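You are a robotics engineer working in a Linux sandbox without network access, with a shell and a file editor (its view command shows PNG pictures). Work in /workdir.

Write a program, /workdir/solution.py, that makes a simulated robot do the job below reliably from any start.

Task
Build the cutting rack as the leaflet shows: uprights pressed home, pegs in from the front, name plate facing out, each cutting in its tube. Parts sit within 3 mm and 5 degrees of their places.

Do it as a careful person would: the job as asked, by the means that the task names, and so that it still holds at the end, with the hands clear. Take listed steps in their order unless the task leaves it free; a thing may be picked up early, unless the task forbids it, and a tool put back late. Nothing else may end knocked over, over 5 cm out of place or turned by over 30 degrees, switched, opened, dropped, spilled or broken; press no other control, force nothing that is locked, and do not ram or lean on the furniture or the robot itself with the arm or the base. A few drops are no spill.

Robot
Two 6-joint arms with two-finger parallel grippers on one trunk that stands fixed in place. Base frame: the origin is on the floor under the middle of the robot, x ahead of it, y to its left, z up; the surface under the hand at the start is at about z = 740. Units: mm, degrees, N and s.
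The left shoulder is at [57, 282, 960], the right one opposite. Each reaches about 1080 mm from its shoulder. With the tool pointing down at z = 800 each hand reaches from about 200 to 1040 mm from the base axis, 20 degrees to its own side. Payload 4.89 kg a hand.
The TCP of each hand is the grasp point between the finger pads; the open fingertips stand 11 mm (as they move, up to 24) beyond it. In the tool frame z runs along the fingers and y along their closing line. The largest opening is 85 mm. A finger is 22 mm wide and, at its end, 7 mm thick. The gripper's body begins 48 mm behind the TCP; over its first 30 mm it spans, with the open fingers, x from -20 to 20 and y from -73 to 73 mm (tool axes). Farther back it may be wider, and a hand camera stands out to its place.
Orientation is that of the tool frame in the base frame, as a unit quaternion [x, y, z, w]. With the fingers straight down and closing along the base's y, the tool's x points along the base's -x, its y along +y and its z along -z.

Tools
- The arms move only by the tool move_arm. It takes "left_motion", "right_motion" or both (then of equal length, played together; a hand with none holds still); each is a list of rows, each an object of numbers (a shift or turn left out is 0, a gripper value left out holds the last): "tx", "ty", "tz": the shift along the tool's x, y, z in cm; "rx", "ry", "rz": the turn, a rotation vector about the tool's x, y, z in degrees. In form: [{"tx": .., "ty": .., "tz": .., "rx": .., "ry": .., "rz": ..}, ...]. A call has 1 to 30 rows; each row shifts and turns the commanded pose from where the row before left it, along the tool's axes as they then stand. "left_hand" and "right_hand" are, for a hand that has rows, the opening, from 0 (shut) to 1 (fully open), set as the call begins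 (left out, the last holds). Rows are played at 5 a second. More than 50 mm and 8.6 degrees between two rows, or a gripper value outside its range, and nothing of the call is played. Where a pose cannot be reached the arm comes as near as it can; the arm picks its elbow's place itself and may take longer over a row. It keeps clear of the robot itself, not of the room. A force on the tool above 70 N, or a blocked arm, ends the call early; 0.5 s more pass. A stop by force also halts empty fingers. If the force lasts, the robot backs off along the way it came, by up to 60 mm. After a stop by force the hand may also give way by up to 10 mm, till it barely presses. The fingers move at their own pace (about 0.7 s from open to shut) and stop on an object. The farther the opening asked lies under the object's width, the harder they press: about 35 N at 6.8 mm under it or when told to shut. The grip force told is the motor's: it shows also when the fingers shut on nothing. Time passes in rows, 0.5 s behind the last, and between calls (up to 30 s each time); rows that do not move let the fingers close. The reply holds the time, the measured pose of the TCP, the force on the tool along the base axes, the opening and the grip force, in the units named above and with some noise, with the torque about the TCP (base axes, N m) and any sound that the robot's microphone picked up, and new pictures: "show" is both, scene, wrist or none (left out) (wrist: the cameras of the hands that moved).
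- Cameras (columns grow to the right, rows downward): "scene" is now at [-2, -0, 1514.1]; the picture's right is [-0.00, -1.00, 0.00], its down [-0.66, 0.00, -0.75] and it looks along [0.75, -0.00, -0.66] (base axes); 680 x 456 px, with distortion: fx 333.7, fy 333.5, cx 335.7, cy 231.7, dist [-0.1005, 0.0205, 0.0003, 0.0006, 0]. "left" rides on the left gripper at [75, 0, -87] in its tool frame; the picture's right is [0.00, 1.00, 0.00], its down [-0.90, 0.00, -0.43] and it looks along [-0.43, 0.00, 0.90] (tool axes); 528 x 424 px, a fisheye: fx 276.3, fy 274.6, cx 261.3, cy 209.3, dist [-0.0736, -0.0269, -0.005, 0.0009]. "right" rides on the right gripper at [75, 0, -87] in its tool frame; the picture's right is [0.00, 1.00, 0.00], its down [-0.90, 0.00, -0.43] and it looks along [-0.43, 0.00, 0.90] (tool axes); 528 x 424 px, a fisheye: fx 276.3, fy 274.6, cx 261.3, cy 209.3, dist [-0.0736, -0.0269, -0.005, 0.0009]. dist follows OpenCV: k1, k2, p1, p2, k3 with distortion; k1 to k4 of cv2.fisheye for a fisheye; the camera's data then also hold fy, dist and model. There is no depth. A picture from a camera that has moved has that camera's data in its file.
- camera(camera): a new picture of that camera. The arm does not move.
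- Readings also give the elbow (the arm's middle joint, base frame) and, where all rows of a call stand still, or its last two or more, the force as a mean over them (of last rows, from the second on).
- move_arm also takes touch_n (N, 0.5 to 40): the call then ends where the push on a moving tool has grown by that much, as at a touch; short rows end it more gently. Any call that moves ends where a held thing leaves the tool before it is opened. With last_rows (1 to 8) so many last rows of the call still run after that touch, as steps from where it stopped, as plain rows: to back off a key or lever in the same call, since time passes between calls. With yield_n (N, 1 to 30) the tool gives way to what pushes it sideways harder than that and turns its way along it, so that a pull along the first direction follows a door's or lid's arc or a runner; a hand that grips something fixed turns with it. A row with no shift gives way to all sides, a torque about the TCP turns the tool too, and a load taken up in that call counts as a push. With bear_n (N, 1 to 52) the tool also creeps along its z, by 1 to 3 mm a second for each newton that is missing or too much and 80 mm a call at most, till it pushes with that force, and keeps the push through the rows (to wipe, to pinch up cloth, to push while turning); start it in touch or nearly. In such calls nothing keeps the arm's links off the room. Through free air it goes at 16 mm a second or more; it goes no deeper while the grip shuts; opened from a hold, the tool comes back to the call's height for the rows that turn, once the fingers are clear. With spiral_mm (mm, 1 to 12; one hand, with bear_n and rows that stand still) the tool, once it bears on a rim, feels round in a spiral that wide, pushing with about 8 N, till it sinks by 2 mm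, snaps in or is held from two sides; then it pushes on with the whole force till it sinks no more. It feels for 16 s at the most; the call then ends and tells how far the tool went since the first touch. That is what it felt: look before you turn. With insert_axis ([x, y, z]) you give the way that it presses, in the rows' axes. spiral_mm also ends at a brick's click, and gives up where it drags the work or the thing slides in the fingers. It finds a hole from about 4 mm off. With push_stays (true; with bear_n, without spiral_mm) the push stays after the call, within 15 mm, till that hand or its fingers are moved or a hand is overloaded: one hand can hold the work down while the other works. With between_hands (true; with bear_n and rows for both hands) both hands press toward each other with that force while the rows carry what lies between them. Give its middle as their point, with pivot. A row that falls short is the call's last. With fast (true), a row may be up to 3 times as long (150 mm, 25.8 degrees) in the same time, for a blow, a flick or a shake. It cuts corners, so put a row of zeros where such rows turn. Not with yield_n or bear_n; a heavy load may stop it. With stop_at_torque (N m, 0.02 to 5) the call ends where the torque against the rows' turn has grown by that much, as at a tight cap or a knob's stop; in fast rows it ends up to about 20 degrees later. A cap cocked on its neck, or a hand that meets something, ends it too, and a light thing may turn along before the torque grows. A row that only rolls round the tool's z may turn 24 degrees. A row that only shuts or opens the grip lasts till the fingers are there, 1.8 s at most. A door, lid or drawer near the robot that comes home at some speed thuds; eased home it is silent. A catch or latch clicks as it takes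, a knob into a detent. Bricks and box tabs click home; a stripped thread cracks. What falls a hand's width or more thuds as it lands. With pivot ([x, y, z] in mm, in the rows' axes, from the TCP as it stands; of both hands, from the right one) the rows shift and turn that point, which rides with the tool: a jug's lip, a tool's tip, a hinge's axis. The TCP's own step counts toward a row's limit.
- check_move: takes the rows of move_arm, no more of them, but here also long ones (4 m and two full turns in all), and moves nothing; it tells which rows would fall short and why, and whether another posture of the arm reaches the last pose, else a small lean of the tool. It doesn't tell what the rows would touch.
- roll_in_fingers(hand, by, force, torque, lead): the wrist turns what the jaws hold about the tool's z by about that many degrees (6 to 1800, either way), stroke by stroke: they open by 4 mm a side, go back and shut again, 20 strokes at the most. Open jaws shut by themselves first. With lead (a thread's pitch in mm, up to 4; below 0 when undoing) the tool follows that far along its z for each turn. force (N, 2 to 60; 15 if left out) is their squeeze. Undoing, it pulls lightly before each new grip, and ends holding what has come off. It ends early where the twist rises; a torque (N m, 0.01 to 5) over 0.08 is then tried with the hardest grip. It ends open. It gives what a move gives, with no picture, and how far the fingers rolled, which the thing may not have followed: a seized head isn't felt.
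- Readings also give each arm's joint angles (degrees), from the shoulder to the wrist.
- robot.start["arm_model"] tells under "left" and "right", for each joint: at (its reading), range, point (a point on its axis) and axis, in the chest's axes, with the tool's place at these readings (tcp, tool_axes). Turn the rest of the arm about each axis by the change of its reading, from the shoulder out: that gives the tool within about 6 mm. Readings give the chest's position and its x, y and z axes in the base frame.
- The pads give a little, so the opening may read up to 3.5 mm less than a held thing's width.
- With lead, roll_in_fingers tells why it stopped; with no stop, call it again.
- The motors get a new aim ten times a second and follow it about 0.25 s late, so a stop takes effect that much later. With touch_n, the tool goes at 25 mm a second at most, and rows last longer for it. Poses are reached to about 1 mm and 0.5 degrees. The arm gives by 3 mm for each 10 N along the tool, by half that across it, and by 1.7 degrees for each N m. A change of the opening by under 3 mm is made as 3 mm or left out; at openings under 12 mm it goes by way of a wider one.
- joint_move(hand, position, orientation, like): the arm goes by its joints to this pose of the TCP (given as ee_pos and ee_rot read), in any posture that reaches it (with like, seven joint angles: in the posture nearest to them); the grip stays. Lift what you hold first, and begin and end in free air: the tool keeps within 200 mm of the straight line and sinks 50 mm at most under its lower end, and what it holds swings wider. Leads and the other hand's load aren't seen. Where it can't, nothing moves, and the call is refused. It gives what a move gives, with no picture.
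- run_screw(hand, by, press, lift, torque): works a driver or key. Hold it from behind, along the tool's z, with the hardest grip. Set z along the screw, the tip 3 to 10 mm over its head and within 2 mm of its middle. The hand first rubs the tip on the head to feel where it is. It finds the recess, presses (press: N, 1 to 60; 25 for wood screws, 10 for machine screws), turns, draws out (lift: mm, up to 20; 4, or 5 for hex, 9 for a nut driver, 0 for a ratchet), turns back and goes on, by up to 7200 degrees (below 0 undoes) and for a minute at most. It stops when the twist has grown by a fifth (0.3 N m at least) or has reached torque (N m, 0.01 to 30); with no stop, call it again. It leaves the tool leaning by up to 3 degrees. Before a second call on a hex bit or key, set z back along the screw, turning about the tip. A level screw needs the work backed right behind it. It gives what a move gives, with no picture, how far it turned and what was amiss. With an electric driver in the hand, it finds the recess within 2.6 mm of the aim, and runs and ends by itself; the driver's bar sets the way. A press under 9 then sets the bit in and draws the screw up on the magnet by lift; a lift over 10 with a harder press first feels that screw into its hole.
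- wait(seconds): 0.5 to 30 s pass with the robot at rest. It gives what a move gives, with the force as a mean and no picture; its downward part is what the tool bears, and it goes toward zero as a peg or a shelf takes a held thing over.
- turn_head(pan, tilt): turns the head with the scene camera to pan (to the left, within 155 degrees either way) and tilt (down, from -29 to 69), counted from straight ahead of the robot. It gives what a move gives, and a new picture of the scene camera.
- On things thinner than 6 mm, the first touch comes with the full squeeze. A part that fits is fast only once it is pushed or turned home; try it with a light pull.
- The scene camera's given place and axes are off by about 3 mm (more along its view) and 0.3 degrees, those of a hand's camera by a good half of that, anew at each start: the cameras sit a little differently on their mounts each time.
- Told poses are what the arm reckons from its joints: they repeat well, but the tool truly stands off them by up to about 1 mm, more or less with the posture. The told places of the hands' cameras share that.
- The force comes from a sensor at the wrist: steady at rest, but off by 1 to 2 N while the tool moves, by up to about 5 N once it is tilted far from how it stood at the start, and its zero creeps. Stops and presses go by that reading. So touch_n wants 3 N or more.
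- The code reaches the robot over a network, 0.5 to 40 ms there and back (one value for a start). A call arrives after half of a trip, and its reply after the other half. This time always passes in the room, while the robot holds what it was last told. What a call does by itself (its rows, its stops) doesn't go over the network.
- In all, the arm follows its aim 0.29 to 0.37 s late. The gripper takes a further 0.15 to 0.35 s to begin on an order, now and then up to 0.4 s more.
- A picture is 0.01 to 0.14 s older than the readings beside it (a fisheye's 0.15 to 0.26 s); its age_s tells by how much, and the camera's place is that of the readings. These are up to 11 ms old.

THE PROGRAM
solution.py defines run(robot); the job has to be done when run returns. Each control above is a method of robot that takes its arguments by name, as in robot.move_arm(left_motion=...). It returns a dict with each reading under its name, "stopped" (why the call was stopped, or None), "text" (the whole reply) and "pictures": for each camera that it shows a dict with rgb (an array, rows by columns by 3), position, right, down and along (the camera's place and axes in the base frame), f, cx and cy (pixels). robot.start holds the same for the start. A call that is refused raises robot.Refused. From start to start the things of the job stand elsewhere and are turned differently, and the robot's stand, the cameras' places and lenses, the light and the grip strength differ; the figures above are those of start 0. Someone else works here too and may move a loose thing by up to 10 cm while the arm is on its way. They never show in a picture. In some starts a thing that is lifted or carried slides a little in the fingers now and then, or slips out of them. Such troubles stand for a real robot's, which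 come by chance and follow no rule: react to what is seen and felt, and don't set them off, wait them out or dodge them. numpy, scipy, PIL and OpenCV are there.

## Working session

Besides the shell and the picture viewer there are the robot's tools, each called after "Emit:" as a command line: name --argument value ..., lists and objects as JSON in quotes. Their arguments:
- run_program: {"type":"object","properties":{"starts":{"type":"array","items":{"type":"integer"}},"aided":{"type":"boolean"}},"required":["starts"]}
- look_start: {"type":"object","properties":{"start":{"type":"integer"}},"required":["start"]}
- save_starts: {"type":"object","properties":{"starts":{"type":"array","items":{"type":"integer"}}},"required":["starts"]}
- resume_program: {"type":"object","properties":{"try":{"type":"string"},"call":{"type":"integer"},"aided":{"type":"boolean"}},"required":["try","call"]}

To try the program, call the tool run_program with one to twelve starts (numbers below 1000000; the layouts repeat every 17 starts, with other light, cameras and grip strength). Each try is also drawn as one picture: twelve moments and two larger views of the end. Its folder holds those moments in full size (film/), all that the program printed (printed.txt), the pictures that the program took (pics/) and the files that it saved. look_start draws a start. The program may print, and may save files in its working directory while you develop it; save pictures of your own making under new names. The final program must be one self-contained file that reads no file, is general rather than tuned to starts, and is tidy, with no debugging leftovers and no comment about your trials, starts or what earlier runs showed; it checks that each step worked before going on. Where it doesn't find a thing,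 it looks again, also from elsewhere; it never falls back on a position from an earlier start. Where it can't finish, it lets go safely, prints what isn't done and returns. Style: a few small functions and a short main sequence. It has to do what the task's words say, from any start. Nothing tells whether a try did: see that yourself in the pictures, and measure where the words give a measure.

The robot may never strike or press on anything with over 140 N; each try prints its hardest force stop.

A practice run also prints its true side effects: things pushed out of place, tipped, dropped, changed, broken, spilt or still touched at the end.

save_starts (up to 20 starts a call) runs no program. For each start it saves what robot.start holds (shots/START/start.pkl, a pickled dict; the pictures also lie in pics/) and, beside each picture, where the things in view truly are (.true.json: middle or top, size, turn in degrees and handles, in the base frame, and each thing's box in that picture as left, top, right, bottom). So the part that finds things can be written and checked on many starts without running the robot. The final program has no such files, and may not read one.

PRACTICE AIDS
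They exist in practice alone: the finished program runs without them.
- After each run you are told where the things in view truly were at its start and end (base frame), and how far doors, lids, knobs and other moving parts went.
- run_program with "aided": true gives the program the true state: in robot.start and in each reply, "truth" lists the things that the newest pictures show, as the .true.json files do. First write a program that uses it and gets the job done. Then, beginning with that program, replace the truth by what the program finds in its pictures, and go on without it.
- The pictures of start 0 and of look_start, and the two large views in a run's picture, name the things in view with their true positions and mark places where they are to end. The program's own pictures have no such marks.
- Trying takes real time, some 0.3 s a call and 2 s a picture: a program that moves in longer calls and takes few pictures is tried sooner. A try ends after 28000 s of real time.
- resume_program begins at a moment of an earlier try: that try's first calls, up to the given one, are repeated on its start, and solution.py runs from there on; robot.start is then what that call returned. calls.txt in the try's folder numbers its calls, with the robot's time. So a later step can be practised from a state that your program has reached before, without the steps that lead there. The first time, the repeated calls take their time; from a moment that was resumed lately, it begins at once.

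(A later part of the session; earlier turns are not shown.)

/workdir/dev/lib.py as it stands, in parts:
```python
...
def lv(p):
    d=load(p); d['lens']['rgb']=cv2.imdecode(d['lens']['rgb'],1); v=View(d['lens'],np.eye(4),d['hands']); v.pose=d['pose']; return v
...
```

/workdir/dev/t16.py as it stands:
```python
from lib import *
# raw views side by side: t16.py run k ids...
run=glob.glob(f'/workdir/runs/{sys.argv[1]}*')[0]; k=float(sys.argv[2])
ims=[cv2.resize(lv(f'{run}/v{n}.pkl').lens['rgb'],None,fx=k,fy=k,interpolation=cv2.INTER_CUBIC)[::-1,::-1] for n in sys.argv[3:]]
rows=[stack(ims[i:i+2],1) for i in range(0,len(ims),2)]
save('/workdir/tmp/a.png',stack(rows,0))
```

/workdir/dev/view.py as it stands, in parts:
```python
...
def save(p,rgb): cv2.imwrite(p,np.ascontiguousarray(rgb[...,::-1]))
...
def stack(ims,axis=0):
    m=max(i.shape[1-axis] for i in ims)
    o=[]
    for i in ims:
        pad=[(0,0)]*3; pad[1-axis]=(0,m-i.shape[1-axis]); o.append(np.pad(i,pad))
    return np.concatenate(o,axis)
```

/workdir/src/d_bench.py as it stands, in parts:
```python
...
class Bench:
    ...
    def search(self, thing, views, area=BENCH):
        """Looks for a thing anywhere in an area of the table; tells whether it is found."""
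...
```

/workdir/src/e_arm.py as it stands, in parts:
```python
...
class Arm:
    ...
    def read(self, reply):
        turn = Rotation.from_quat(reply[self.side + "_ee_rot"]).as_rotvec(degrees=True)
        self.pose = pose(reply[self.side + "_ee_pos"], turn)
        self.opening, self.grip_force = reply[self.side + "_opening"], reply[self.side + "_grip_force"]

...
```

View /workdir/tmp/a.png

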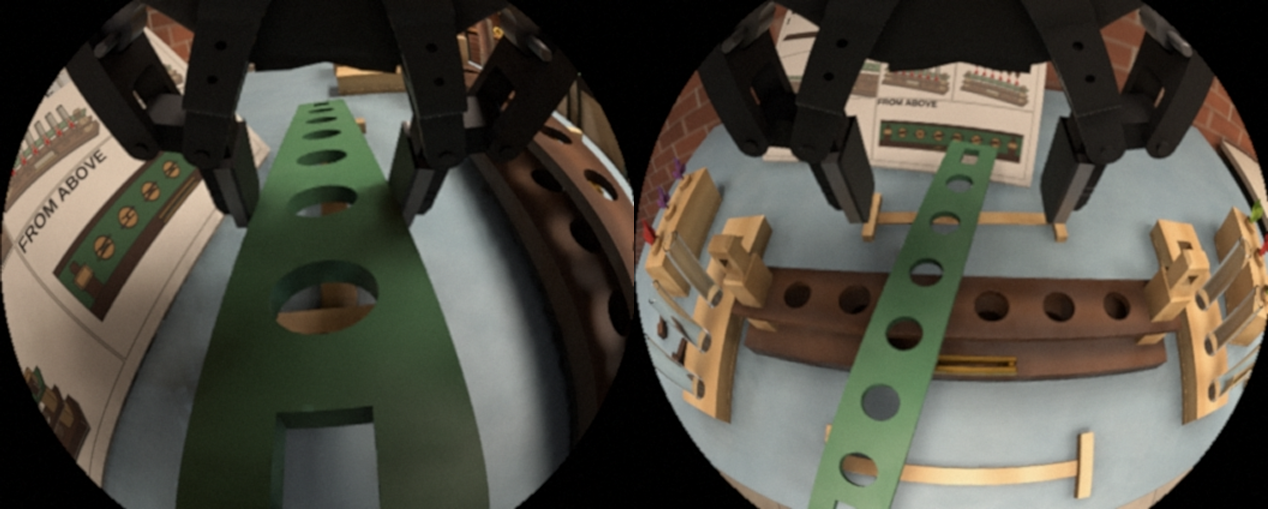

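```bash
cd /workdir && for f in runs/02[134]*/log.txt; do python3 - $f <<'E'
import sys,re
L=open(sys.argv[1]).read().split('\n'); on=False; dro=[]
for l in L:
    if 'PICK' in l:
        if on: print(sys.argv[1][5:16],hdr,'|',' '.join(dro)); on=False
        if 'green rail' in l and float(l.split('cost ')[1].split()[0])>3: on=True; hdr=re.sub(r'\s+',' ',l.split('green rail')[1]).replace('w 52 ',''); dro=[]
    elif on and 'HELD' in l:
        r=float(l.split('/')[1].split()[1])
        if abs(r)>1.5: dro.append(f'{r:.0f}')
    elif on and 'grip 44' in l: hdr+=' F'+l.split('->')[1].split()[1]
if on: print(sys.argv[1][5:16],hdr,'|',' '.join(dro))
E
done; cat dev/t13.py
```

```text
021_start10  [978.6 15.8 752. ] right cost 15.8 o 66 at [ -2.2 -130. 17.7] z [0.14, 0.34, -0.93] yaw 94 spare 5 F33.2 | 
021_start11  [1011.7 -62.4 752. ] right cost 19.0 o 66 at [ -3. -152.6 18.2] z [0.21, 0.17, -0.96] yaw 91 spare 6 F38.2 | 
021_start12  [958. 38.6 752. ] left cost 8.3 o 66 at [-1.3 80.2 16.5] z [0.1, -0.18, -0.98] yaw -94 spare 2 F30.1 | 
021_start13  [978.7 -16.5 752. ] left cost 13.6 o 66 at [ -1.3 129.4 15.9] z [0.11, -0.34, -0.93] yaw -90 spare 2 F31.8 | 
021_start8/  [971.5 -9.2 752. ] right cost 16.2 o 66 at [ -2.2 -130. 17.7] z [0.12, 0.35, -0.93] yaw 98 spare 3 F32.5 | 
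021_start8/  [973. -10.4 752. ] right cost 16.5 o 66 at [ -3. -127.6 18.2] z [0.19, 0.19, -0.96] yaw 97 spare 8 F38.9 | 
021_start9/  [954.7 9.4 752. ] right cost 7.6 o 66 at [ -1.3 -80.2 16.5] z [0.12, 0.16, -0.98] yaw 85 spare 6 F32.4 | 
023_start10  [978.8 16.3 752. ] right cost 15.6 o 66 at [ -2.3 -127.8 18.5] z [0.14, 0.34, -0.93] yaw 94 spare 5 F33.2 | 4
023_start11  [1010.8 -62.4 752. ] right cost 17.1 o 66 at [ -3.1 -126.4 18.4] z [0.21, 0.17, -0.96] yaw 90 spare 2 F37.9 | 
023_start13  [979. -16.5 752. ] left cost 14.0 o 66 at [ -1.5 127.8 18.6] z [0.11, -0.34, -0.93] yaw -90 spare 1 F31.8 | 
023_start9/  [954.7 9.4 752. ] right cost 7.3 o 66 at [ -1.3 -79. 16.7] z [0.12, 0.16, -0.98] yaw 85 spare 6 F33.2 | 
024_start17  [987.3 44.6 752. ] left cost 13.4 o 66 at [-2.6 81.5 20.4] z [0.15, -0.34, -0.93] yaw -94 spare 1 F41.5 | 9
024_start18  [976.7 16.2 752. ] right cost 12.4 o 66 at [ -2.3 -80.8 18.5] z [0.17, 0.33, -0.93] yaw 90 spare 4 F28.3 | 
024_start19  [992. -18.9 752. ] left cost 17.9 o 66 at [ -2.3 152.8 18.5] z [0.16, -0.34, -0.93] yaw -92 spare 4 F29.5 | 3
024_start20  [929.8 -6.8 752. ] right cost 4.2 o 66 at [ -0.7 -53. 16.8] z [0.07, 0.17, -0.98] yaw 85 spare 11 F21.8 | 
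024_start23  [991.7 90.2 752. ] left cost 11.3 o 66 at [-2.6 79.7 20.5] z [0.16, -0.17, -0.97] yaw -91 spare 2 F32.9 | 9 9 8 -2 2
024_start23  [994.2 90.7 752. ] left cost 13.4 o 66 at [ -1.3 151. 16.7] z [0.11, -0.17, -0.98] yaw -90 spare 2 F32.8 | 
024_start25  [973.3 -7.8 752. ] right cost 15.8 o 66 at [ -3.1 -80.8 18.4] z [0.16, 0.36, -0.92] yaw 100 spare 3 F40.2 | 
024_start27  [979.7 15.5 752. ] right cost 15.9 o 66 at [ -3.1 -80.8 18.4] z [0.19, 0.34, -0.92] yaw 95 spare 3 F28.8 | 
024_start29  [959.3 37.8 752. ] left cost 8.5 o 66 at [-2. 53. 16.6] z [0.15, -0.18, -0.97] yaw -94 spare 6 F20.7 | 
from t12 import *
import time
mode=sys.argv[1]
for s in map(int,sys.argv[2:]) if mode=='g' else range(int(sys.argv[2]),int(sys.argv[3])):
    j=make(s); b=j.base; t0=time.time()
    U=j.bench.all(UPRIGHT)
    for u,y in zip(U,UPRIGHT_YS): u.seat=Seat(b,at(5,y,24))
    j.bench.all(DARK_RAIL)[0].seat=Seat(b,at(5,0,48.7))
    g=j.bench.all(GREEN_RAIL)[0]; goal=Seat(b,at(5,0,94),(0,0,45))
    if mode=='g':
        p,seat=j.next_move(g,goal); print(s,g.pose[:2,3].round(),round(p.cost,1),seat is goal,p.arm and (p.arm.side,p.tool[:3,3].round(),(g.pose@p.tool)[:2,2].round(2),p.arm.spare(at(z=30)@g.pose@p.tool).round()),round(time.time()-t0,1))
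    else:
        g.seat=goal; r=np.random.default_rng(s); peg=j.bench.all(PEG)[s%2]; T=peg.pose
        while 1:
            a=r.uniform(0,7); d=r.uniform(30,100); peg.pose=at(d*np.cos(a),d*np.sin(a))@T
            gap=gaps(peg.boxes,j.bench.boxes(without=[peg])).min()
            if gap>8: break
        p,seat=j.next_move(peg,Seat(U[0],at(-8,0,78.2),(-38,0,0)))
        if p.cost>25:
            O=[t for t in j.bench.things if t is not peg and t.seat.owner is None]; near=sorted((round(float(gaps(peg.boxes,t.boxes).min())),t.kind.name) for t in O)[:2]
            print(s,(peg.pose-b.pose)[:2,3].round(),round(yaw_of(peg.pose)),p.cost,near)
```

```bash
cd /workdir && f() { sed -n "/^\[$2|/,/^\[$3|/p" runs/024_start$1/log.txt | cut -c1-150 | grep -v 'HELD sup 0.[7-9].*d -\?0.[0-3] -\?0.[0-3] -\?0.[0-3] / -\?0\S* -\?0'; }; grep -n 'PICK peg\|STEP [456]' runs/024_start21/log.txt | cut -c1-170; awk -F'[][|]' '$2>=198 && $2<=236' runs/024_start21/log.txt | cut -c1-150 | grep -v 'HELD sup 0.[7-9].*d -\?0.[0-3] -\?0.[0-3] -\?0.[0-3] / -\?0\S* -\?0'; awk -F'[][|]' '$2>=258 && $2<=306' runs/024_start21/log.txt | cut -c1-150 | grep -v 'HELD sup 0.[7-9].*d -\?0.[0-3] -\?0.[0-3] -\?0.[0-3] / -\?0\S* -\?0'
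```

```text
142:[162|284] === STEP 4 peg (resume call 162) real 355
143:[162|284] PICK peg  [612.  441.2 740. ] left cost 2.2 w 20 o 34 at [-13.5   0.   28.3] z [0.0, -0.0, -1.0] yaw -1 spare 383
176:[190|329] === STEP 5 peg (resume call 190) real 415
177:[190|329] PICK peg  [602.8 499.6 740. ] left cost 2.9 w 20 o 34 at [-13.5   0.   28.3] z [0.0, 0.0, -1.0] yaw 53 spare 383
305:[284|465] PICK peg  [602.6 498.4 740. ] left cost 2.9 w 20 o 34 at [-13.5   0.   28.3] z [0.0, 0.0, -1.0] yaw 53 spare 383
319:[305|500] PICK peg  [581.8 545.3 740. ] left cost 2.9 w 20 o 34 at [-13.5   0.   28.3] z [0.0, 0.0, -1.0] yaw 46 spare 397
352:[334|546] === STEP 6 name plate (resume call 334) real 720
[198|342]   fit95 v198 peg sup 0.98 d 0.3 0.4 0.0 / 0.00 0.00 -0.05  at 602.9 500.5 52.85
[200|345]   l grip 12.0 -> 19.9 37.6 F [-0.5, 0.5, 0.1] 
[201|347]   l move touch_n=25 err [-0.4 -0.2  0.2] 0.1deg F [-0.5, 0.2, -0.8] 19.9 
[203|348] PLACE peg [776.5 -90.4 842.3]
[207|357]   fit100 v207 peg HELD sup 0.85 d -0.0 -0.1 -1.2 / -0.00 2.61 0.01
[207|357]   fit102 v207 base sup 0.79 d 0.4 1.3 0.0 / 0.00 0.00 0.03  at 780.0 85.9 -0.04
[207|357]   fit103 v207 upright sup 0.85 d -0.0 -0.2 0.0 / 0.26 0.35 0.06
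[208|359]   l move touch_n=4 err [-0.6  0.  -0.6] 0.3deg F [-0.7, 0.3, 0.1] 19.9 
[209|362]   l move touch_n=3 err [0.1 0.3 3.2] 0.1deg F [-0.4, 0.3, 1.2] 19.9 stopped in row 11 
[210|365]   l move touch_n=4 err [-3.9 -0.4  0. ] 0.7deg F [-0.1, 0.2, 0.0] 19.9 stopped in row 11 
[212|366]   fit105 v212 peg HELD sup 0.73 d -0.1 0.2 -1.8 / 0.01 1.49 -0.01
[212|366]   fit107 v212 base sup 0.77 d 0.1 0.1 0.0 / 0.00 0.00 -0.19  at 780.0 86.0 -0.23
[212|366]   fit108 v212 upright sup 0.69 d -0.1 -0.2 0.0 / -0.02 0.12 0.20
[213|367]   l move touch_n=4 err [-27.8   0.1   0. ] 0.2deg F [-0.2, 0.0, 0.9] 19.9 stopped in row 3 (
[215|368]   fit112 v215 base sup 0.75 d -0.1 0.2 0.0 / 0.00 0.00 -0.01  at 779.9 86.1 -0.24
[215|368]   fit113 v215 upright sup 0.62 d 0.0 -0.0 0.0 / -0.13 -0.05 0.00
[216|371]   l move touch_n=4 err [-11.4  -0.2   0. ] 0.0deg F [-0.2, 0.3, 0.0] 19.9 stopped in row 13 
[218|372]   fit115 v218 peg HELD sup 0.97 d 0.0 0.0 0.8 / 0.00 1.70 0.00
[218|372]   fit117 v218 base sup 0.82 d -0.0 -0.0 0.0 / 0.00 0.00 0.10  at 779.9 86.1 -0.13
[218|372]   fit118 v218 upright sup 0.75 d 0.0 -0.1 -0.0 / -0.06 -0.18 0.13
[219|374]   l move touch_n=4 err [-11.4  -0.1   0.2] 0.0deg F [-0.7, 1.0, 0.3] 19.9 stopped in row 3 (
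[221|375]   fit119 v221 peg HELD sup 1.00 d -0.1 -0.0 -0.0 / -0.01 0.01 0.01
[221|375]   fit121 v221 peg HELD sup 1.00 d -0.0 -0.0 0.0 / -0.01 0.02 0.01
[221|375]   fit122 v221 base sup 0.80 d 0.1 -0.2 0.0 / 0.00 0.00 0.05  at 779.9 85.9 -0.08
[221|375]   fit123 v221 upright sup 0.82 d -0.1 -0.0 0.0 / -0.01 0.18 0.01
[222|377]   l move touch_n=25 err [ 0.4  0.4 -0.1] 0.0deg F [0.9, 1.0, 2.3] 19.9 
[225|379]   fit125 v225 peg HELD sup 0.84 d -0.0 -0.0 0.1 / -0.00 -1.28 0.03
[225|379]   fit127 v225 base sup 0.73 d -0.2 0.2 0.0 / 0.00 0.00 -0.05  at 779.7 86.2 -0.13
[225|379]   fit128 v225 upright sup 0.67 d -0.1 0.0 -0.0 / 0.04 -0.28 -0.03
[226|381]   l move touch_n=4 err [ 0.2  0.1 -0.8] 0.1deg F [-0.3, -0.1, -0.3] 19.9 
[227|384]   l move touch_n=3 err [-0.2  0.1  3.1] 0.1deg F [-0.4, 0.4, 0.3] 19.9 stopped in row 11 
[228|387]   l move touch_n=4 err [ 0.3 -0.   0.7] 0.1deg F [-0.8, 0.6, 0.1] 19.9 
[230|388]   fit132 v230 base sup 0.74 d 0.1 0.1 0.0 / 0.00 0.00 0.05  at 779.9 86.3 -0.08
[230|388]   fit133 v230 upright sup 0.66 d -0.1 -0.2 0.0 / 0.29 0.18 0.12
[231|390]   l move touch_n=4 err [-15.4   0.8   0.5] 0.1deg F [-0.2, 0.3, -0.1] 19.9 stopped in row 9 (
[233|391]   fit137 v233 base sup 0.73 d -0.3 -0.2 0.0 / 0.00 0.00 -0.01  at 779.6 86.1 -0.09
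[233|391]   fit138 v233 upright sup 0.72 d -0.1 0.1 0.0 / -0.28 0.26 -0.02
[234|394]   l move touch_n=4 err [-4.6  0.6  0.7] 0.2deg F [0.6, 0.8, 1.5] 19.9 stopped in row 10 
[236|395]   fit140 v236 peg HELD sup 0.73 d 0.0 -0.1 -0.6 / -0.00 0.30 0.00
[236|395]   fit142 v236 base sup 0.73 d 0.3 0.0 0.0 / 0.00 0.00 0.03  at 779.9 86.1 -0.06
[236|395]   fit143 v236 upright sup 0.84 d 0.2 -0.1 0.0 / 0.16 -0.19 0.03
[258|422]   l move touch_n=25 err [ 0.2  0.4 -1.5] 0.2deg F [1.1, 0.1, 1.2] 19.9 
[258|422] TROUBLE in place : the peg does not go in
[258|422] RECOVER peg
[258|422] PLACE peg [602.8 499.6 740. ]
[262|431]   fit175 v262 peg HELD sup 0.93 d 0.0 -0.2 0.4 / -0.01 -2.92 0.05
[263|432]   l move touch_n=12 err [-0.  -0.  -0.5] 0.0deg F [-0.5, 0.1, -0.5] 19.9 
[264|433]   l move touch_n=12 err [ 0.1 -0.1  0.3] 0.0deg F [-0.4, 0.1, -0.8] 19.9 
[265|436]   l move touch_n=12 err [ 0.4 -0.3  0.6] 0.0deg F [0.1, 0.1, 0.5] 19.9 
[267|438]   fit179 v267 peg HELD sup 0.91 d -0.0 0.1 -0.9 / 0.00 1.36 0.01
[268|439]   l grip 34.0 -> 33.6 0.0 F [-0.5, 0.0, -0.4] 
[271|442]   fit180 v271 peg sup 0.80 d 0.3 -0.6 0.0 / 0.00 0.00 0.08  at 603.1 499.1 52.76
[272|443]   l grip 34.0 -> 34.0 0.0 F [-0.2, 0.4, -0.8] 
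[277|454]   fit181 v277 base sup 0.85 d -0.4 -0.5 -0.0 / 0.00 0.00 0.14  at 779.1 85.4 -0.04
[277|454]   fit182 v277 base sup 0.83 d -0.0 -0.0 -0.0 / 0.00 0.00 0.00  at 779.1 85.4 -0.04
[277|454]   fit183 v277 peg sup 0.21 d 0.0 0.0 0.0 / 0.00 0.00 -0.00
[281|463]   search peg True 602.7 498.5 740.0 / 0.00 0.00 53.14
[284|465]   search peg True 602.6 498.4 740.0 / 0.00 0.00 53.36
[284|465] RECOVERED None 602.6 498.4 740.0 / 0.00 0.00 53.36
[284|465] PICK peg  [602.6 498.4 740. ] left cost 2.9 w 20 o 34 at [-13.5   0.   28.3] z [0.0, 0.0, -1.0] yaw 53 spare 383
[286|469]   l grip 34.0 -> 33.6 0.1 F [0.1, 0.3, 0.2] 
[288|470]   fit184 v288 peg sup 0.83 d 0.3 0.8 0.0 / 0.00 0.00 -0.15  at 602.9 499.2 53.21
[290|475]   l move touch_n=6 err [ 0.2 -0.3  0.3] 0.3deg F [-0.6, 0.0, 0.3] 33.6 
[292|476]   fit185 v292 peg sup 0.60 d -1.4 1.1 0.0 / 0.00 0.00 -6.06  at 601.5 500.3 47.15
[292|476] TROUBLE in pick : the peg is not where it was
[292|476] RECOVER peg
[293|477]   l grip 34.0 -> 33.6 0.1 F [-0.3, 0.0, -0.3] 
[298|489]   fit186 v298 base sup 0.85 d 0.2 0.1 -0.0 / 0.00 0.00 0.02  at 779.2 85.5 -0.02
[298|489]   fit187 v298 base sup 0.81 d -0.0 -0.0 0.0 / 0.00 0.00 -0.00  at 779.2 85.5 -0.02
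[298|489]   fit188 v298 peg sup 0.18 d 0.0 0.0 -0.0 / -0.00 0.00 0.00
[302|497]   search peg True 581.7 545.6 740.0 / 0.00 0.00 46.22
[305|500]   search peg True 581.8 545.3 740.0 / 0.00 0.00 45.87
[305|500] RECOVERED None 581.8 545.3 740.0 / 0.00 0.00 45.87
[305|500] PICK peg  [581.8 545.3 740. ] left cost 2.9 w 20 o 34 at [-13.5   0.   28.3] z [0.0, 0.0, -1.0] yaw 46 spare 397
```

```bash
cd /workdir && for f in runs/02[34]*/log.txt; do python3 - $f <<'E'
import sys,re
L=open(sys.argv[1]).read().split('\n'); on=False; out=[]
for l in L:
    if 'PICK' in l and on: print(sys.argv[1][5:16],hdr,' '.join(out)); on=False
    if 'PICK peg' in l: hdr=l.split('cost')[0].split()[-1][0]+' z'+l.split(' z ')[1].split(' yaw')[0].replace(' ','')+' d'+l.split(' at ')[1].split(']')[0].split()[-1]
    if 'PLACE peg' in l and '740.' not in l: on=True; out=[]
    elif on and 'move touch_n=4' in l:
        e=[float(x) for x in l.split('err [')[1].split(']')[0].split()]
        if 'stopped' in l: out.append(f'S{e[0]:.0f}')
        else: out.append('.')
    elif on and 'move touch_n=3' in l: out.append('z%.1f'%float(l.split('err [')[1].split(']')[0].split()[2]))
    elif on and 'touch_n=25' in l: out.append('|')
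E
done
```

```text
023_start11 l z[0.0,0.0,-1.0] d28.3 . z3.3 . S-1
023_start11 r z[0.0,0.0,-1.0] d28.3 . z2.5 . S-1
023_start13 l z[0.0,-0.0,-1.0] d28.3 . z3.6 . S-10 S-6 S-3
023_start13 l z[0.34,0.04,-0.94] d29.1 . z4.2 . S-20 S-20 S-20 | . z2.8 . S-19 S-19 S-1
023_start15 l z[0.0,-0.0,-1.0] d28.3 . z2.8 . S-1
023_start15 l z[0.16,0.07,-0.98] d30. . z2.4 S-4 S-11 S-11 S-10 | . z2.0 . .
023_start16 l z[0.0,-0.0,-1.0] d30.3 . z3.0 . .
023_start16 l z[0.17,-0.01,-0.98] d30. . z2.9 . .
023_start9/ l z[0.0,0.0,-1.0] d30.3 . z2.2 . S-2
023_start9/ l z[0.17,-0.01,-0.98] d30. . z3.1 . .
024_start18 l z[0.0,-0.0,-1.0] d30.3 . z2.6 . S-18 .
024_start18 l z[0.34,0.02,-0.94] d29.1 . z3.2 . S-5 S-5 S-4 | . z2.9 . S-9 S-7 .
024_start19 l z[0.0,-0.0,-1.0] d28.3 . z2.8 . .
024_start19 r z[0.0,0.0,-1.0] d28.3 . z3.6 . S-2
024_start20 l z[0.0,-0.0,-1.0] d30.3 . z2.3 . .
024_start20 l z[0.17,0.05,-0.98] d30. . z2.5 . S-1
024_start21 l z[0.0,-0.0,-1.0] d28.3 . z2.9 . S-1
024_start21 l z[0.0,0.0,-1.0] d28.3 . z3.2 S-4 S-28 S-11 S-11 | . z3.1 . S-15 S-5 S-4 | . z0.9 S-3 S-17 S-12 S-13 |
024_start21 l z[0.0,0.0,-1.0] d28.3 . z2.6 . S-1
024_start22 l z[0.0,-0.0,-1.0] d30.3 . z3.1 . .
024_start22 l z[0.0,0.0,-1.0] d28.3 . z3.7 . S-2
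024_start23 l z[0.0,-0.0,-1.0] d28.3 . z2.1 . S-12 S-2
024_start23 r z[0.17,0.02,-0.98] d30. . z2.6 . .
024_start24 l z[0.0,-0.0,-1.0] d28.3 . z3.5 . S-1
024_start24 l z[0.0,-0.0,-1.0] d28.3 . z2.8 . .
024_start25 l z[0.0,-0.0,-1.0] d28.3 . z3.0 . S-1
024_start25 r z[0.0,0.0,-1.0] d28.3 . z3.2 . S-11 S-1
024_start27 l z[0.0,-0.0,-1.0] d30.3 . z2.9 . .
024_start27 l z[0.34,-0.07,-0.94] d29.1 . z2.2 . S-12 S-11 S-1
024_start29 l z[0.0,0.0,-1.0] d28.3 . z3.1 . S-1
024_start29 l z[0.17,0.05,-0.98] d30. . z2.8 . S-8 S-4 .
024_start31 l z[0.0,-0.0,-1.0] d30.3 . z2.9 . S-14 S-1
024_start31 l z[0.0,-0.0,-1.0] d28.3 
024_start31 l z[0.0,0.0,-1.0] d28.3 . z3.0 . S-21 S-2
```

```bash
cd /workdir && f() { echo "## $1"; awk -F'[][|]' "\$2>=$2 && \$2<=$3" runs/024_start$1/log.txt | cut -c1-140 | grep -v 'HELD sup 0.[7-9].*d -\?0.[0-3] -\?0.[0-3] -\?0.[0-3] / -\?0\S* -\?0'; }; f 23 733 747; f 24 524 533; f 25 302 314; f 27 585 594; f 27 634 648; f 18 556 561
```

```text
## 23
[733|1286]   l grip 42.0 -> 41.6 0.1 F [-0.3, 0.4, -0.2] 
[736|1289]   fit456 v736 base sup 0.59 d -0.0 0.3 0.0 / 0.00 0.00 0.03  at 901.5 91.7 8.15
[736|1289]   fit457 v736 cutting sup 0.15 d -0.0 0.0 0.0 / -0.00 0.00 0.00
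[739|1294]   fit458 v739 base sup 0.65 d 0.0 -0.0 0.0 / 0.00 0.00 -0.02  at 901.6 91.7 8.13
[739|1294]   fit459 v739 cutting sup 0.52 d 0.2 -0.2 0.1 / 0.03 0.05 0.00
[739|1294] TROUBLE in place : the cutting is not seen in its place
[739|1294] RECOVER cutting
[740|1295]   l grip 42.0 -> 41.6 0.0 F [0.2, 0.0, -0.9] 
[744|1300]   fit460 v744 base sup 0.67 d 0.0 -0.3 0.0 / 0.00 0.00 0.02  at 901.6 91.4 8.14
[744|1300]   fit461 v744 base sup 0.66 d -0.0 0.0 0.0 / 0.00 0.00 0.00  at 901.6 91.4 8.15
[744|1300]   fit462 v744 cutting sup 0.52 d 0.2 -0.3 0.1 / 0.05 0.06 0.00
[747|1305]   fit463 v747 cutting block sup 0.95 d 0.4 -0.1 0.0 / 0.00 0.00 0.15  at 927.3 497.2 -21.36
[747|1305]   fit464 v747 cutting block sup 0.92 d 0.0 0.0 0.0 / 0.00 0.00 0.06  at 927.3 497.3 -21.30
[747|1305]   fit465 v747 cutting sup 0.73 d -0.1 0.0 -0.0 / 0.01 -0.04 0.00
[747|1305] RECOVERED cutting block 983.1 475.5 815.0 / -0.00 -0.04 -21.30
[747|1305] PICK cutting inch plant [983.1 475.5 815. ] left cost 6.6 w 28 o 42 at [-1.5 -1.4 27.3] z [0.11, 0.09, -0.99] yaw 69 spare 14
## 24
[524|843] PLACE cutting [787.8  15.3 867.5]
[528|852]   fit319 v528 cutting HELD sup 0.81 d 0.0 0.0 0.7 / -0.00 0.01 -0.00
[528|852]   fit321 v528 base sup 0.48 d -0.0 0.0 0.0 / 0.00 0.00 0.00  at 789.0 145.3 -2.50
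[528|852]   search base False 789.0 145.3 740.0 / 0.00 0.00 -2.50
[528|852] TROUBLE in place : the base is not where it was
[528|852] RECOVER cutting
[528|852] PLACE cutting [799.4 568.4 815. ]
[532|862]   fit323 v532 cutting HELD sup 0.78 d 0.0 0.0 0.6 / -0.00 0.02 0.00
[532|862]   fit325 v532 cutting block sup 0.76 d -0.0 -0.2 0.0 / 0.00 0.00 0.02  at 854.1 543.4 -24.31
[533|862]   l move touch_n=12 err [ 0.2 -0.3  0.1] 0.0deg F [0.2, 0.1, 0.1] 26.8 
## 25
[302|512]   fit166 v302 name plate HELD sup 0.62 d 0.0 -0.0 1.9 / 0.02 0.02 -0.02
[302|512]   fit167 v302 name plate HELD sup 0.67 d -0.0 0.0 0.0 / 0.02 0.01 -0.02
[302|512]   fit168 v302 base sup 0.57 d 0.2 0.5 -0.0 / 0.00 0.00 -0.16  at 864.4 -14.0 -2.24
[303|514]   r grip 85.0 -> 85.1 0.1 F [-0.1, 0.7, 0.2] 
[306|517]   fit169 v306 base sup 0.62 d -0.3 0.1 0.0 / 0.00 0.00 -0.07  at 864.1 -13.9 -2.31
[306|517]   fit170 v306 name plate sup 0.45 d 0.0 0.0 0.0 / 0.00 0.00 0.00
[309|520]   fit171 v309 base sup 0.72 d 0.0 -0.4 0.0 / 0.00 0.00 0.03  at 864.1 -14.3 -2.28
[309|520]   fit172 v309 name plate sup 0.50 d 0.0 0.0 0.0 / 0.00 0.00 -0.00
[309|520] TROUBLE in place : the name plate is not seen in its place
[309|520] RECOVER name plate
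[310|521]   r grip 85.0 -> 85.1 0.0 F [0.1, 0.5, 0.2] 
[314|526]   fit173 v314 base sup 0.72 d -0.1 -0.1 0.0 / 0.00 0.00 0.03  at 864.0 -14.4 -2.26
[314|526]   fit174 v314 base sup 0.72 d 0.0 -0.0 0.0 / 0.00 0.00 0.00  at 864.0 -14.4 -2.25
[314|526]   fit175 v314 name plate sup 0.53 d 0.3 -0.1 0.1 / -0.05 0.30 0.04
[314|526] RECOVERED base 831.8 -13.2 764.1 / -0.04 0.30 -2.21
[314|526] === STEP 7 tube (resume call 314) real 620
[314|526] PICK tube  [869.5 262.3 748. ] left cost 3.5 w 25 o 39 at [ -1.2   2.1 121.9] z [0.08, -0.15, -0.98] yaw -63 spare 106
## 27
[586|1005]   fit372 v586 base sup 0.59 d 0.0 0.2 0.0 / 0.00 0.00 0.03  at 854.7 4.5 -8.12
[586|1005]   fit373 v586 cutting sup 0.35 d 0.0 0.1 -0.0 / -0.00 -0.01 0.00
[589|1010]   fit374 v589 base sup 0.66 d -0.4 0.4 0.0 / 0.00 0.00 -0.12  at 854.2 4.9 -8.24
[589|1010]   fit375 v589 cutting sup 0.22 d -0.0 -0.0 0.0 / 0.00 0.00 -0.00
[589|1010] TROUBLE in place : the cutting is not seen in its place
[589|1010] RECOVER cutting
[590|1011]   l grip 42.0 -> 42.8 0.2 F [0.4, 0.3, -1.5] 
[594|1016]   fit376 v594 base sup 0.70 d 0.3 0.1 0.0 / 0.00 0.00 0.01  at 854.5 5.0 -8.23
[594|1016]   fit377 v594 base sup 0.70 d 0.0 0.0 0.0 / 0.00 0.00 -0.00  at 854.5 5.0 -8.23
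[594|1016]   fit378 v594 cutting sup 0.56 d 0.1 -0.2 0.0 / 0.02 0.04 0.00
[594|1016] RECOVERED tube 867.7 81.5 867.4 / -0.44 -1.25 -8.23
[594|1016] PICK cutting coleus [867.7  81.5 867.4] right cost 6.1 w 28 o 42 at [-0.6 -3.4 25.5] z [0.13, 0.33, -0.93] yaw 72 spare 24
## 27
[636|1087]   fit411 v636 base sup 0.63 d 0.1 0.7 -0.0 / 0.00 0.00 0.08  at 854.3 4.5 -8.74
[636|1087]   fit412 v636 cutting sup 0.33 d 0.0 0.0 0.0 / -0.07 -0.00 0.00
[639|1093]   fit413 v639 base sup 0.66 d -0.5 0.8 0.0 / 0.00 0.00 0.26  at 853.9 5.4 -8.48
[639|1093]   fit414 v639 cutting sup 0.48 d 0.2 -0.2 0.0 / 0.04 0.02 0.00
[639|1093] TROUBLE in place : the cutting is not seen in its place
[639|1093] RECOVER cutting
[640|1094]   r grip 42.0 -> 41.6 0.0 F [-0.3, -0.2, 1.0] 
[644|1099]   fit415 v644 base sup 0.66 d -0.2 -0.3 0.0 / 0.00 0.00 0.01  at 853.7 5.0 -8.47
[644|1099]   fit416 v644 base sup 0.65 d 0.0 -0.0 -0.0 / 0.00 0.00 0.01  at 853.7 5.0 -8.46
[644|1099]   fit417 v644 cutting sup 0.48 d 0.1 -0.2 0.0 / 0.08 0.02 0.00
[648|1111]   fit418 v648 base sup 0.68 d 0.5 -0.1 -0.0 / 0.00 0.00 0.22  at 854.2 4.9 -8.24
[648|1111]   fit419 v648 base sup 0.68 d 0.0 -0.0 -0.0 / 0.00 0.00 0.01  at 854.2 4.9 -8.23
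[648|1111]   fit420 v648 cutting sup 0.33 d 0.1 -0.1 0.0 / 0.05 0.04 -0.00
[648|1111] RECOVERED tube 867.5 81.3 867.4 / -0.38 -1.22 -8.24
[648|1111] PICK cutting coleus [867.5  81.3 867.4] right cost 6.2 w 28 o 42 at [-0.6 -3.4 25.5] z [0.13, 0.33, -0.93] yaw 72 spare 24
## 18
[557|943]   l grip 30.3 -> 30.0 0.1 F [0.0, -0.3, -0.6] 
[558|945]   !! stopped in row 1 (left hand): the held thing left the tool; the commanded pose is now the measured one | []
[558|945]   l grip 25.6 -> 26.0 0.1 F [-0.3, -0.3, -0.8] stopped in row 1 (left hand): the held thing left the tool; the commanded pose is n
```

```bash
cd /workdir && f() { echo "## $1"; awk -F'[][|]' "\$2>=$2 && \$2<=$3" runs/024_start$1/log.txt | cut -c1-130 | grep -v 'base sup\|block sup\|tube sup'; }; f 23 712 732;  f 23 752 765 | grep -v HELD;  f 27 600 626; f 18 552 566 | grep -v '!!'
```

```text
## 23
[713|1255]   l move touch_n=6 err [-0.4  0.8 -0.9] 0.2deg F [0.5, -0.1, 0.2] 41.6 
[715|1256]   fit442 v715 cutting sup 0.67 d -0.2 -0.1 -0.0 / 0.07 -0.08 0.00
[717|1258]   l grip 26.3 -> 26.8 0.5 F [1.0, 0.0, -0.3] 
[721|1266]   l move touch_n=25 err [ 0.6 -0.6  1.5] 0.2deg F [0.2, 0.3, -0.9] 26.8 
[723|1267]   fit443 v723 cutting HELD sup 0.24 d 0.0 -0.0 -0.0 / 0.00 0.00 0.00
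[723|1267]   fit444 v723 cutting HELD sup 0.26 d 0.0 0.1 1.4 / -0.00 0.00 -0.00
[723|1267]   fit445 v723 cutting HELD sup 0.24 d 0.0 0.0 0.0 / -0.00 0.00 0.00
[723|1267] PLACE cutting [897.8 169.5 867.5]
[726|1274]   fit446 v726 cutting HELD sup 0.53 d -0.0 -0.1 0.0 / -0.00 0.00 0.00
[726|1274]   fit447 v726 cutting HELD sup 0.56 d -0.0 -0.1 -0.3 / 0.00 0.01 0.00
[726|1274]   fit448 v726 cutting HELD sup 0.59 d -0.1 0.0 -2.4 / 0.00 0.03 0.00
[727|1275]   l move touch_n=12 err [0.1 0.3 0.1] 0.3deg F [0.1, -0.2, -0.2] 26.8 
[728|1276]   l move touch_n=12 err [-0.  -0.7  0.4] 0.3deg F [0.6, 0.1, -0.5] 26.8 
[730|1283]   l move touch_n=5 err [-0.7 -0.1 -0.4] 0.0deg F [0.1, -0.2, 0.3] 26.8 
[732|1284]   fit451 v732 cutting HELD sup 0.34 d -0.0 -0.1 0.0 / -0.00 -0.00 -0.00
[732|1284]   fit452 v732 cutting HELD sup 0.38 d 0.1 0.1 5.7 / 0.00 -0.00 0.00
[732|1284]   fit453 v732 cutting HELD sup 0.42 d 0.0 -0.1 2.0 / 0.01 -0.03 0.00
## 23
[753|1315]   l move touch_n=6 err [-0.7  0.5 -1.6] 0.1deg F [0.6, 0.7, -0.2] 41.6 
[755|1316]   fit469 v755 cutting sup 0.70 d 0.0 0.1 0.1 / 0.04 -0.02 0.00
[757|1318]   l grip 26.3 -> 26.8 0.1 F [0.5, 0.3, -0.5] 
[761|1326]   l move touch_n=25 err [-0.1 -0.2  0.6] 0.0deg F [0.3, 0.3, -0.9] 26.8 
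[763|1327] PLACE cutting [895.6 168.8 867.4]
## 27
[601|1036]   r move touch_n=6 err [ 0.5 -0.2 -2. ] 0.2deg F [-1.4, 0.3, 1.8] 41.6 
[603|1037]   fit382 v603 cutting sup 0.56 d 0.0 0.0 0.0 / -0.04 -0.01 0.00
[605|1039]   r grip 26.3 -> 26.8 1.0 F [-0.2, -0.1, 1.9] 
[609|1046]   r move touch_n=25 err [ 0.3 -0.  -0.5] 0.2deg F [-1.1, 0.6, 1.3] 26.8 
[611|1048]   fit383 v611 cutting HELD sup 0.42 d -0.0 -0.1 -0.0 / -0.00 0.01 -0.00
[611|1048]   fit384 v611 cutting HELD sup 0.58 d -0.0 -0.1 -0.5 / 0.00 -0.01 -0.00
[611|1048]   fit385 v611 cutting HELD sup 0.63 d -0.0 -0.0 0.0 / 0.00 -0.01 -0.00
[611|1048] PLACE cutting [ 839.3 -125.4  868.4]
[614|1053]   fit386 v614 cutting HELD sup 0.53 d -0.0 0.1 -0.0 / -0.00 0.00 0.00
[614|1053]   fit387 v614 cutting HELD sup 0.65 d 0.0 -0.1 3.1 / 0.00 -0.02 -0.00
[614|1053]   fit388 v614 cutting HELD sup 0.65 d 0.0 -0.1 0.0 / 0.00 -0.02 -0.00
[615|1054]   r move touch_n=12 err [-0.1 -0.3  0.3] 0.4deg F [-1.8, 0.3, 1.6] 26.8 
[616|1055]   r move touch_n=12 err [ 0.9 -0.1 -0.4] 0.6deg F [-1.1, 0.1, 1.9] 26.8 
[617|1062]   r move touch_n=5 err [0.  0.3 0.7] 0.0deg F [-1.3, 0.6, 1.8] 26.8 
[619|1063]   fit391 v619 cutting HELD sup 0.30 d 0.0 0.1 0.0 / -0.00 -0.00 0.00
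[619|1063]   fit392 v619 cutting HELD sup 0.61 d -0.0 0.1 -2.3 / 0.00 -0.01 0.00
[619|1063]   fit393 v619 cutting HELD sup 0.62 d 0.0 0.0 -0.0 / 0.00 -0.01 0.00
[620|1064]   r move touch_n=5 err [-0.  -0.3 -0.2] 0.0deg F [-0.8, 0.9, 2.0] 26.8 
[622|1065]   fit396 v622 cutting HELD sup 0.53 d -0.0 -0.1 -0.0 / -0.00 0.00 -0.00
[622|1065]   fit397 v622 cutting HELD sup 0.65 d -0.1 -0.2 -3.3 / 0.00 0.03 -0.00
[622|1065]   fit398 v622 cutting HELD sup 0.73 d -0.0 -0.2 -0.9 / -0.00 0.02 -0.00
[623|1070]   r move touch_n=25 err [ 0. -1.  1.] 0.0deg F [-1.7, 0.4, 1.3] 26.8 
[626|1072]   fit401 v626 cutting HELD sup 0.56 d -0.0 0.1 -0.0 / -0.00 0.01 0.00
[626|1072]   fit402 v626 cutting HELD sup 0.59 d 0.0 0.1 2.4 / 0.01 0.00 0.00
[626|1072]   fit403 v626 cutting HELD sup 0.61 d 0.0 0.1 0.0 / 0.00 0.02 0.00
## 18
[553|939]   l grip 26.3 -> 26.0 0.3 F [-0.5, -0.4, -0.7] 
[557|943]   l grip 30.3 -> 30.0 0.1 F [0.0, -0.3, -0.6] 
[558|945]   l grip 25.6 -> 26.0 0.1 F [-0.3, -0.3, -0.8] stopped in row 1 (left hand): the held thing left the tool; the commanded
[562|950]   l grip 29.6 -> 30.0 0.1 F [-0.1, -0.4, -0.7] 
[563|951]   l grip 24.9 -> 25.2 0.5 F [-0.2, -0.3, -1.0] 
```

```bash
cd /workdir/dev && cat > t19.py <<'E'
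from lib import *
# centre crops: t19.py run:id ...
ims=[]
for a in sys.argv[1:]:
    r,n=a.split(':'); run=glob.glob(f'/workdir/runs/{r}')[0]; im=lv(f'{run}/v{n}.pkl').lens['rgb'][::-1,::-1]
    g=(255*(im/255.)**.7).astype(np.uint8); ims.append(cv2.resize(g[60:330,130:400],None,fx=1.7,fy=1.7,interpolation=cv2.INTER_CUBIC))
n=int(os.environ.get('N',4)); ims+=[0*ims[0]]*(-len(ims)%n)
save('/workdir/tmp/a.png',stack([stack(ims[i:i+n],1) for i in range(0,len(ims),n)],0))
E
python3 t19.py 024_start23:{715,723,726,763} 024_start27:{603,611,614,622}
```

```text
(no output)
```

View /workdir/tmp/a.png

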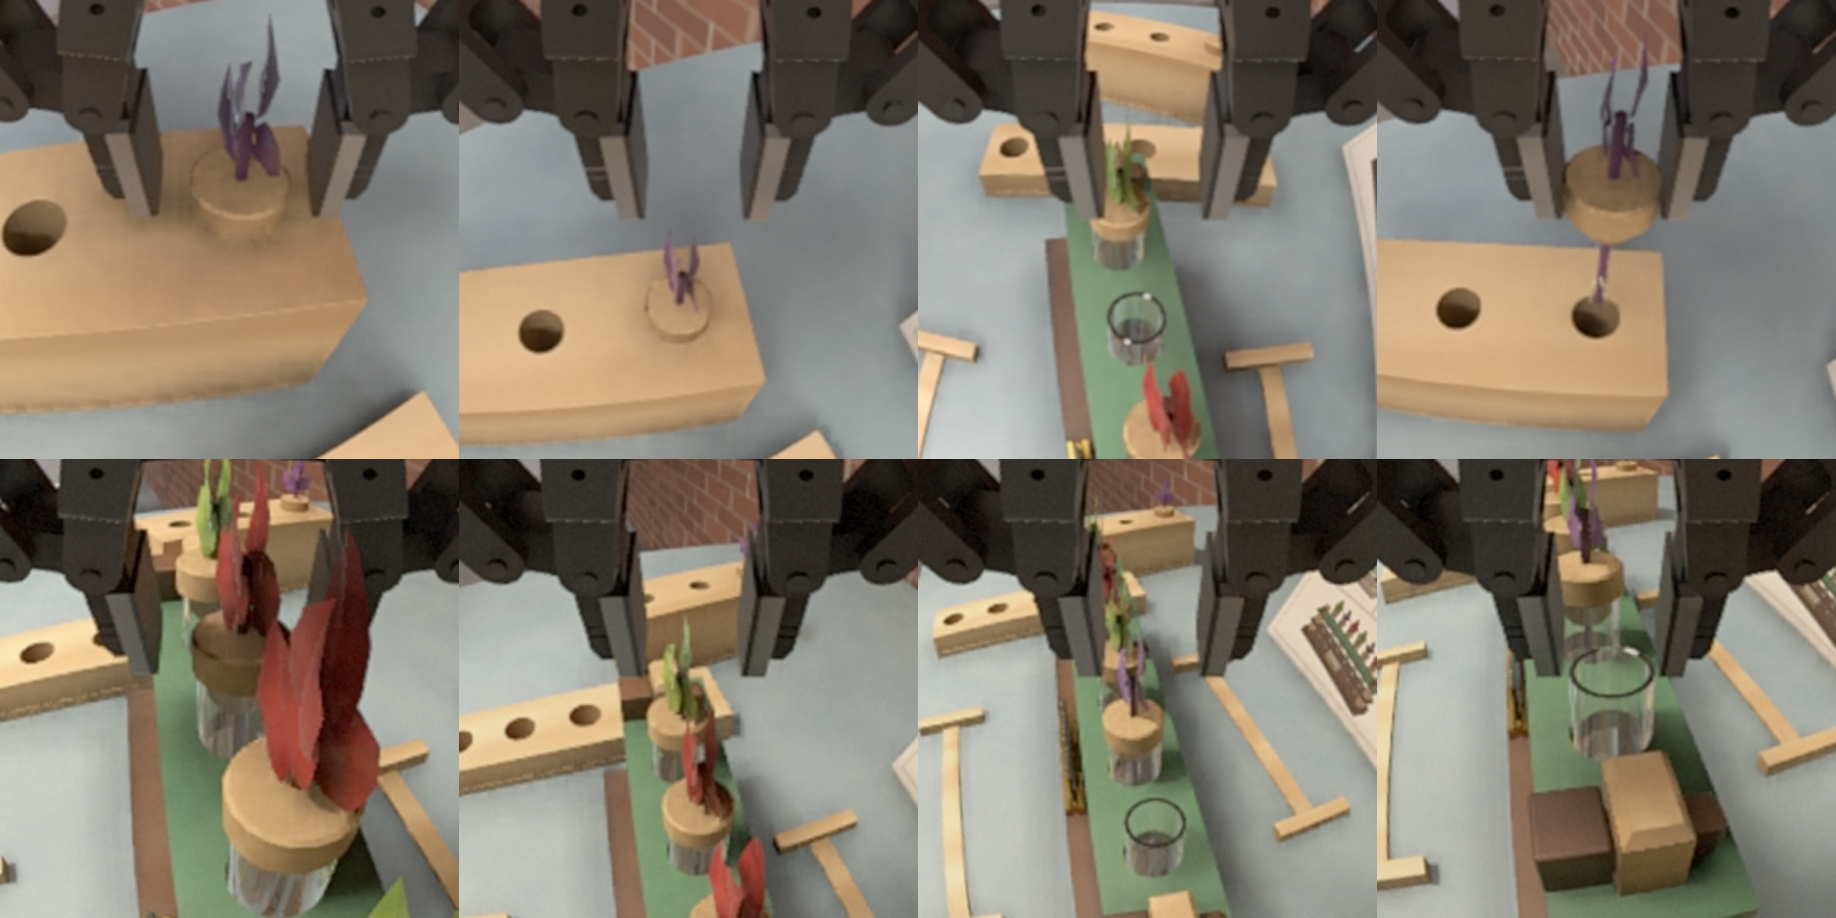

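```bash
cd /workdir && tail -3 runs/024_start23/calls.txt | cut -c1-200; python3 - <<'E'
import glob,re,collections
D=collections.defaultdict(list); n=collections.Counter()
for f in glob.glob('runs/02[134]*/log.txt'):
    seq=[]
    for l in open(f):
        m=re.search(r'grip (2[4-6]\.\d) -> ([\d.]+) ([\d.]+)',l)
        if m: seq.append(m.groups())
        if 'touch_n=25' in l and seq:
            n[len(seq)]+=1; D[seq[-1][:2]].append(float(seq[-1][2])); seq=[]
print(n)
for k in sorted(D): print(k,len(D[k]),sorted(D[k])[::max(1,len(D[k])//14)],max(D[k]))
E
grep -l "dent\|spoil" runs/*/printed.txt | head; grep -h "grip 2[0-5]\.[0-9] ->" runs/01[0-7]*/log.txt | cut -c1-60 | head -20
```

```text
774 1348.5 s wait
775 1348.5 s camera
776 1353.9 s move_arm
Counter({1: 133, 2: 10, 3: 1})
('24.9', '25.2') 1 [0.5] 0.5
('25.6', '24.3') 1 [3.0] 3.0
('25.6', '25.5') 2 [0.8, 1.4] 1.4
('25.6', '25.6') 2 [0.6, 0.9] 0.9
('25.6', '25.9') 1 [0.8] 0.8
('25.6', '26.0') 3 [0.6, 1.0, 1.3] 1.3
('25.6', '26.4') 1 [2.6] 2.6
('26.3', '25.8') 1 [0.8] 0.8
('26.3', '25.9') 2 [0.6, 0.9] 0.9
('26.3', '26.0') 14 [0.3, 0.4, 0.4, 0.5, 0.5, 0.6, 0.6, 0.6, 0.7, 0.7, 0.8, 0.8, 0.8, 1.1] 1.1
('26.3', '26.2') 14 [0.2, 0.3, 0.3, 0.4, 0.4, 0.4, 0.6, 0.7, 0.9, 0.9, 0.9, 0.9, 1.0, 1.1] 1.1
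('26.3', '26.3') 8 [0.4, 0.6, 0.7, 0.8, 1.0, 1.2, 1.3, 1.4] 1.4
('26.3', '26.4') 32 [0.3, 0.3, 0.4, 0.5, 0.5, 0.5, 0.5, 0.6, 0.6, 0.7, 0.8, 0.9, 0.9, 1.0, 1.1, 1.2] 1.3
('26.3', '26.5') 11 [0.4, 0.4, 0.4, 0.5, 0.6, 0.6, 0.8, 0.8, 0.9, 1.2, 1.3] 1.3
('26.3', '26.8') 31 [0.0, 0.1, 0.4, 0.5, 0.5, 0.5, 0.6, 0.7, 0.8, 0.8, 0.9, 1.0, 1.1, 1.1, 1.4, 1.7] 1.7
('26.3', '26.9') 8 [0.1, 0.1, 0.2, 0.5, 0.7, 0.8, 1.0, 1.0] 1.0
('26.3', '27.0') 8 [0.3, 0.4, 0.6, 0.8, 0.9, 1.0, 1.1, 1.5] 1.5
('26.3', '27.2') 2 [0.1, 0.9] 0.9
('26.3', '27.4') 2 [1.2, 1.4] 1.4
[372|636]   r grip 24.5 -> 20.8 20.1 F [-0.2, -1.0, 1.4] 
[399|670]   r grip 25.6 -> 26.0 0.0 F [-0.7, 0.5, 0.6] stopp
[403|689]   l grip 25.6 -> 24.4 2.1 F [0.0, -1.3, 1.3] 
```

```bash
cd /workdir/dev && ls ../runs/024_start31/v2[67]*; awk -F'[][|]' '$2>=268' ../runs/024_start31/log.txt | cut -c1-120; python3 t16.py 024_start31 1.6 266 272; cat ../runs/02[134]*/log.txt | grep ' base sup' | awk '{print int($6*20)/20}' | sort | uniq -c | tr '\n' ';'
```

```text
../runs/024_start31/v261.pkl
../runs/024_start31/v266.pkl
../runs/024_start31/v273.pkl
../runs/024_start31/v277.pkl
[268|431]   r grip 85.0 -> 85.3 0.1 F [0.7, -0.9, -0.4] 
[273|444]   fit141 v273 base sup 0.81 d 0.9 -0.4 0.0 / 0.00 0.00 -0.02  at 732.6 107.0 -2.10
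[273|444]   fit142 v273 base sup 0.79 d 0.0 -0.0 0.0 / 0.00 0.00 0.00  at 732.6 107.0 -2.09
[273|444]   fit143 v273 name plate sup 0.33 d 0.0 0.0 0.0 / 0.00 0.00 0.00
[277|453]   fit144 v277 plate stand sup 0.93 d -1.0 -0.8 0.0 / 0.00 0.00 -0.22  at 642.6 -235.7 21.38
[277|453]   fit145 v277 plate stand sup 0.66 d -0.0 -0.0 0.0 / 0.00 0.00 -0.01  at 642.5 -235.7 21.37
[277|453]   fit146 v277 name plate sup 0.20 d 0.0 0.0 0.0 / 0.00 0.00 -0.00
[277|453] TROUBLE in recover : the name plate is lost
[278|456] END real 553
      6 0;      1 0.25;      3 0.3;      5 0.35;      9 0.4;     18 0.45;     24 0.5;     70 0.55;    134 0.6;    229 0.65;    328 0.7;    360 0.75;    299 0.8;    172 0.85;     99 0.9;     82 0.95;      7 1;Traceback (most recent call last):
  File "/workdir/dev/t16.py", line 4, in <module>
    ims=[cv2.resize(lv(f'{run}/v{n}.pkl').lens['rgb'],None,fx=k,fy=k,interpolation=cv2.INTER_CUBIC)[::-1,::-1] for n in sys.argv[3:]]
                    ~~^^^^^^^^^^^^^^^^^^^
  File "/workdir/dev/lib.py", line 43, in lv
    d=load(p); d['lens']['rgb']=cv2.imdecode(d['lens']['rgb'],1); v=View(d['lens'],np.eye(4),d['hands']); v.pose=d['pose']; return v
  File "/workdir/dev/view.py", line 3, in load
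    def load(p): return pickle.load(open(p,'rb'))
                                    ~~~~^^^^^^^^
FileNotFoundError: [Errno 2] No such file or directory: '/workdir/runs/024_start31/v272.pkl'
```

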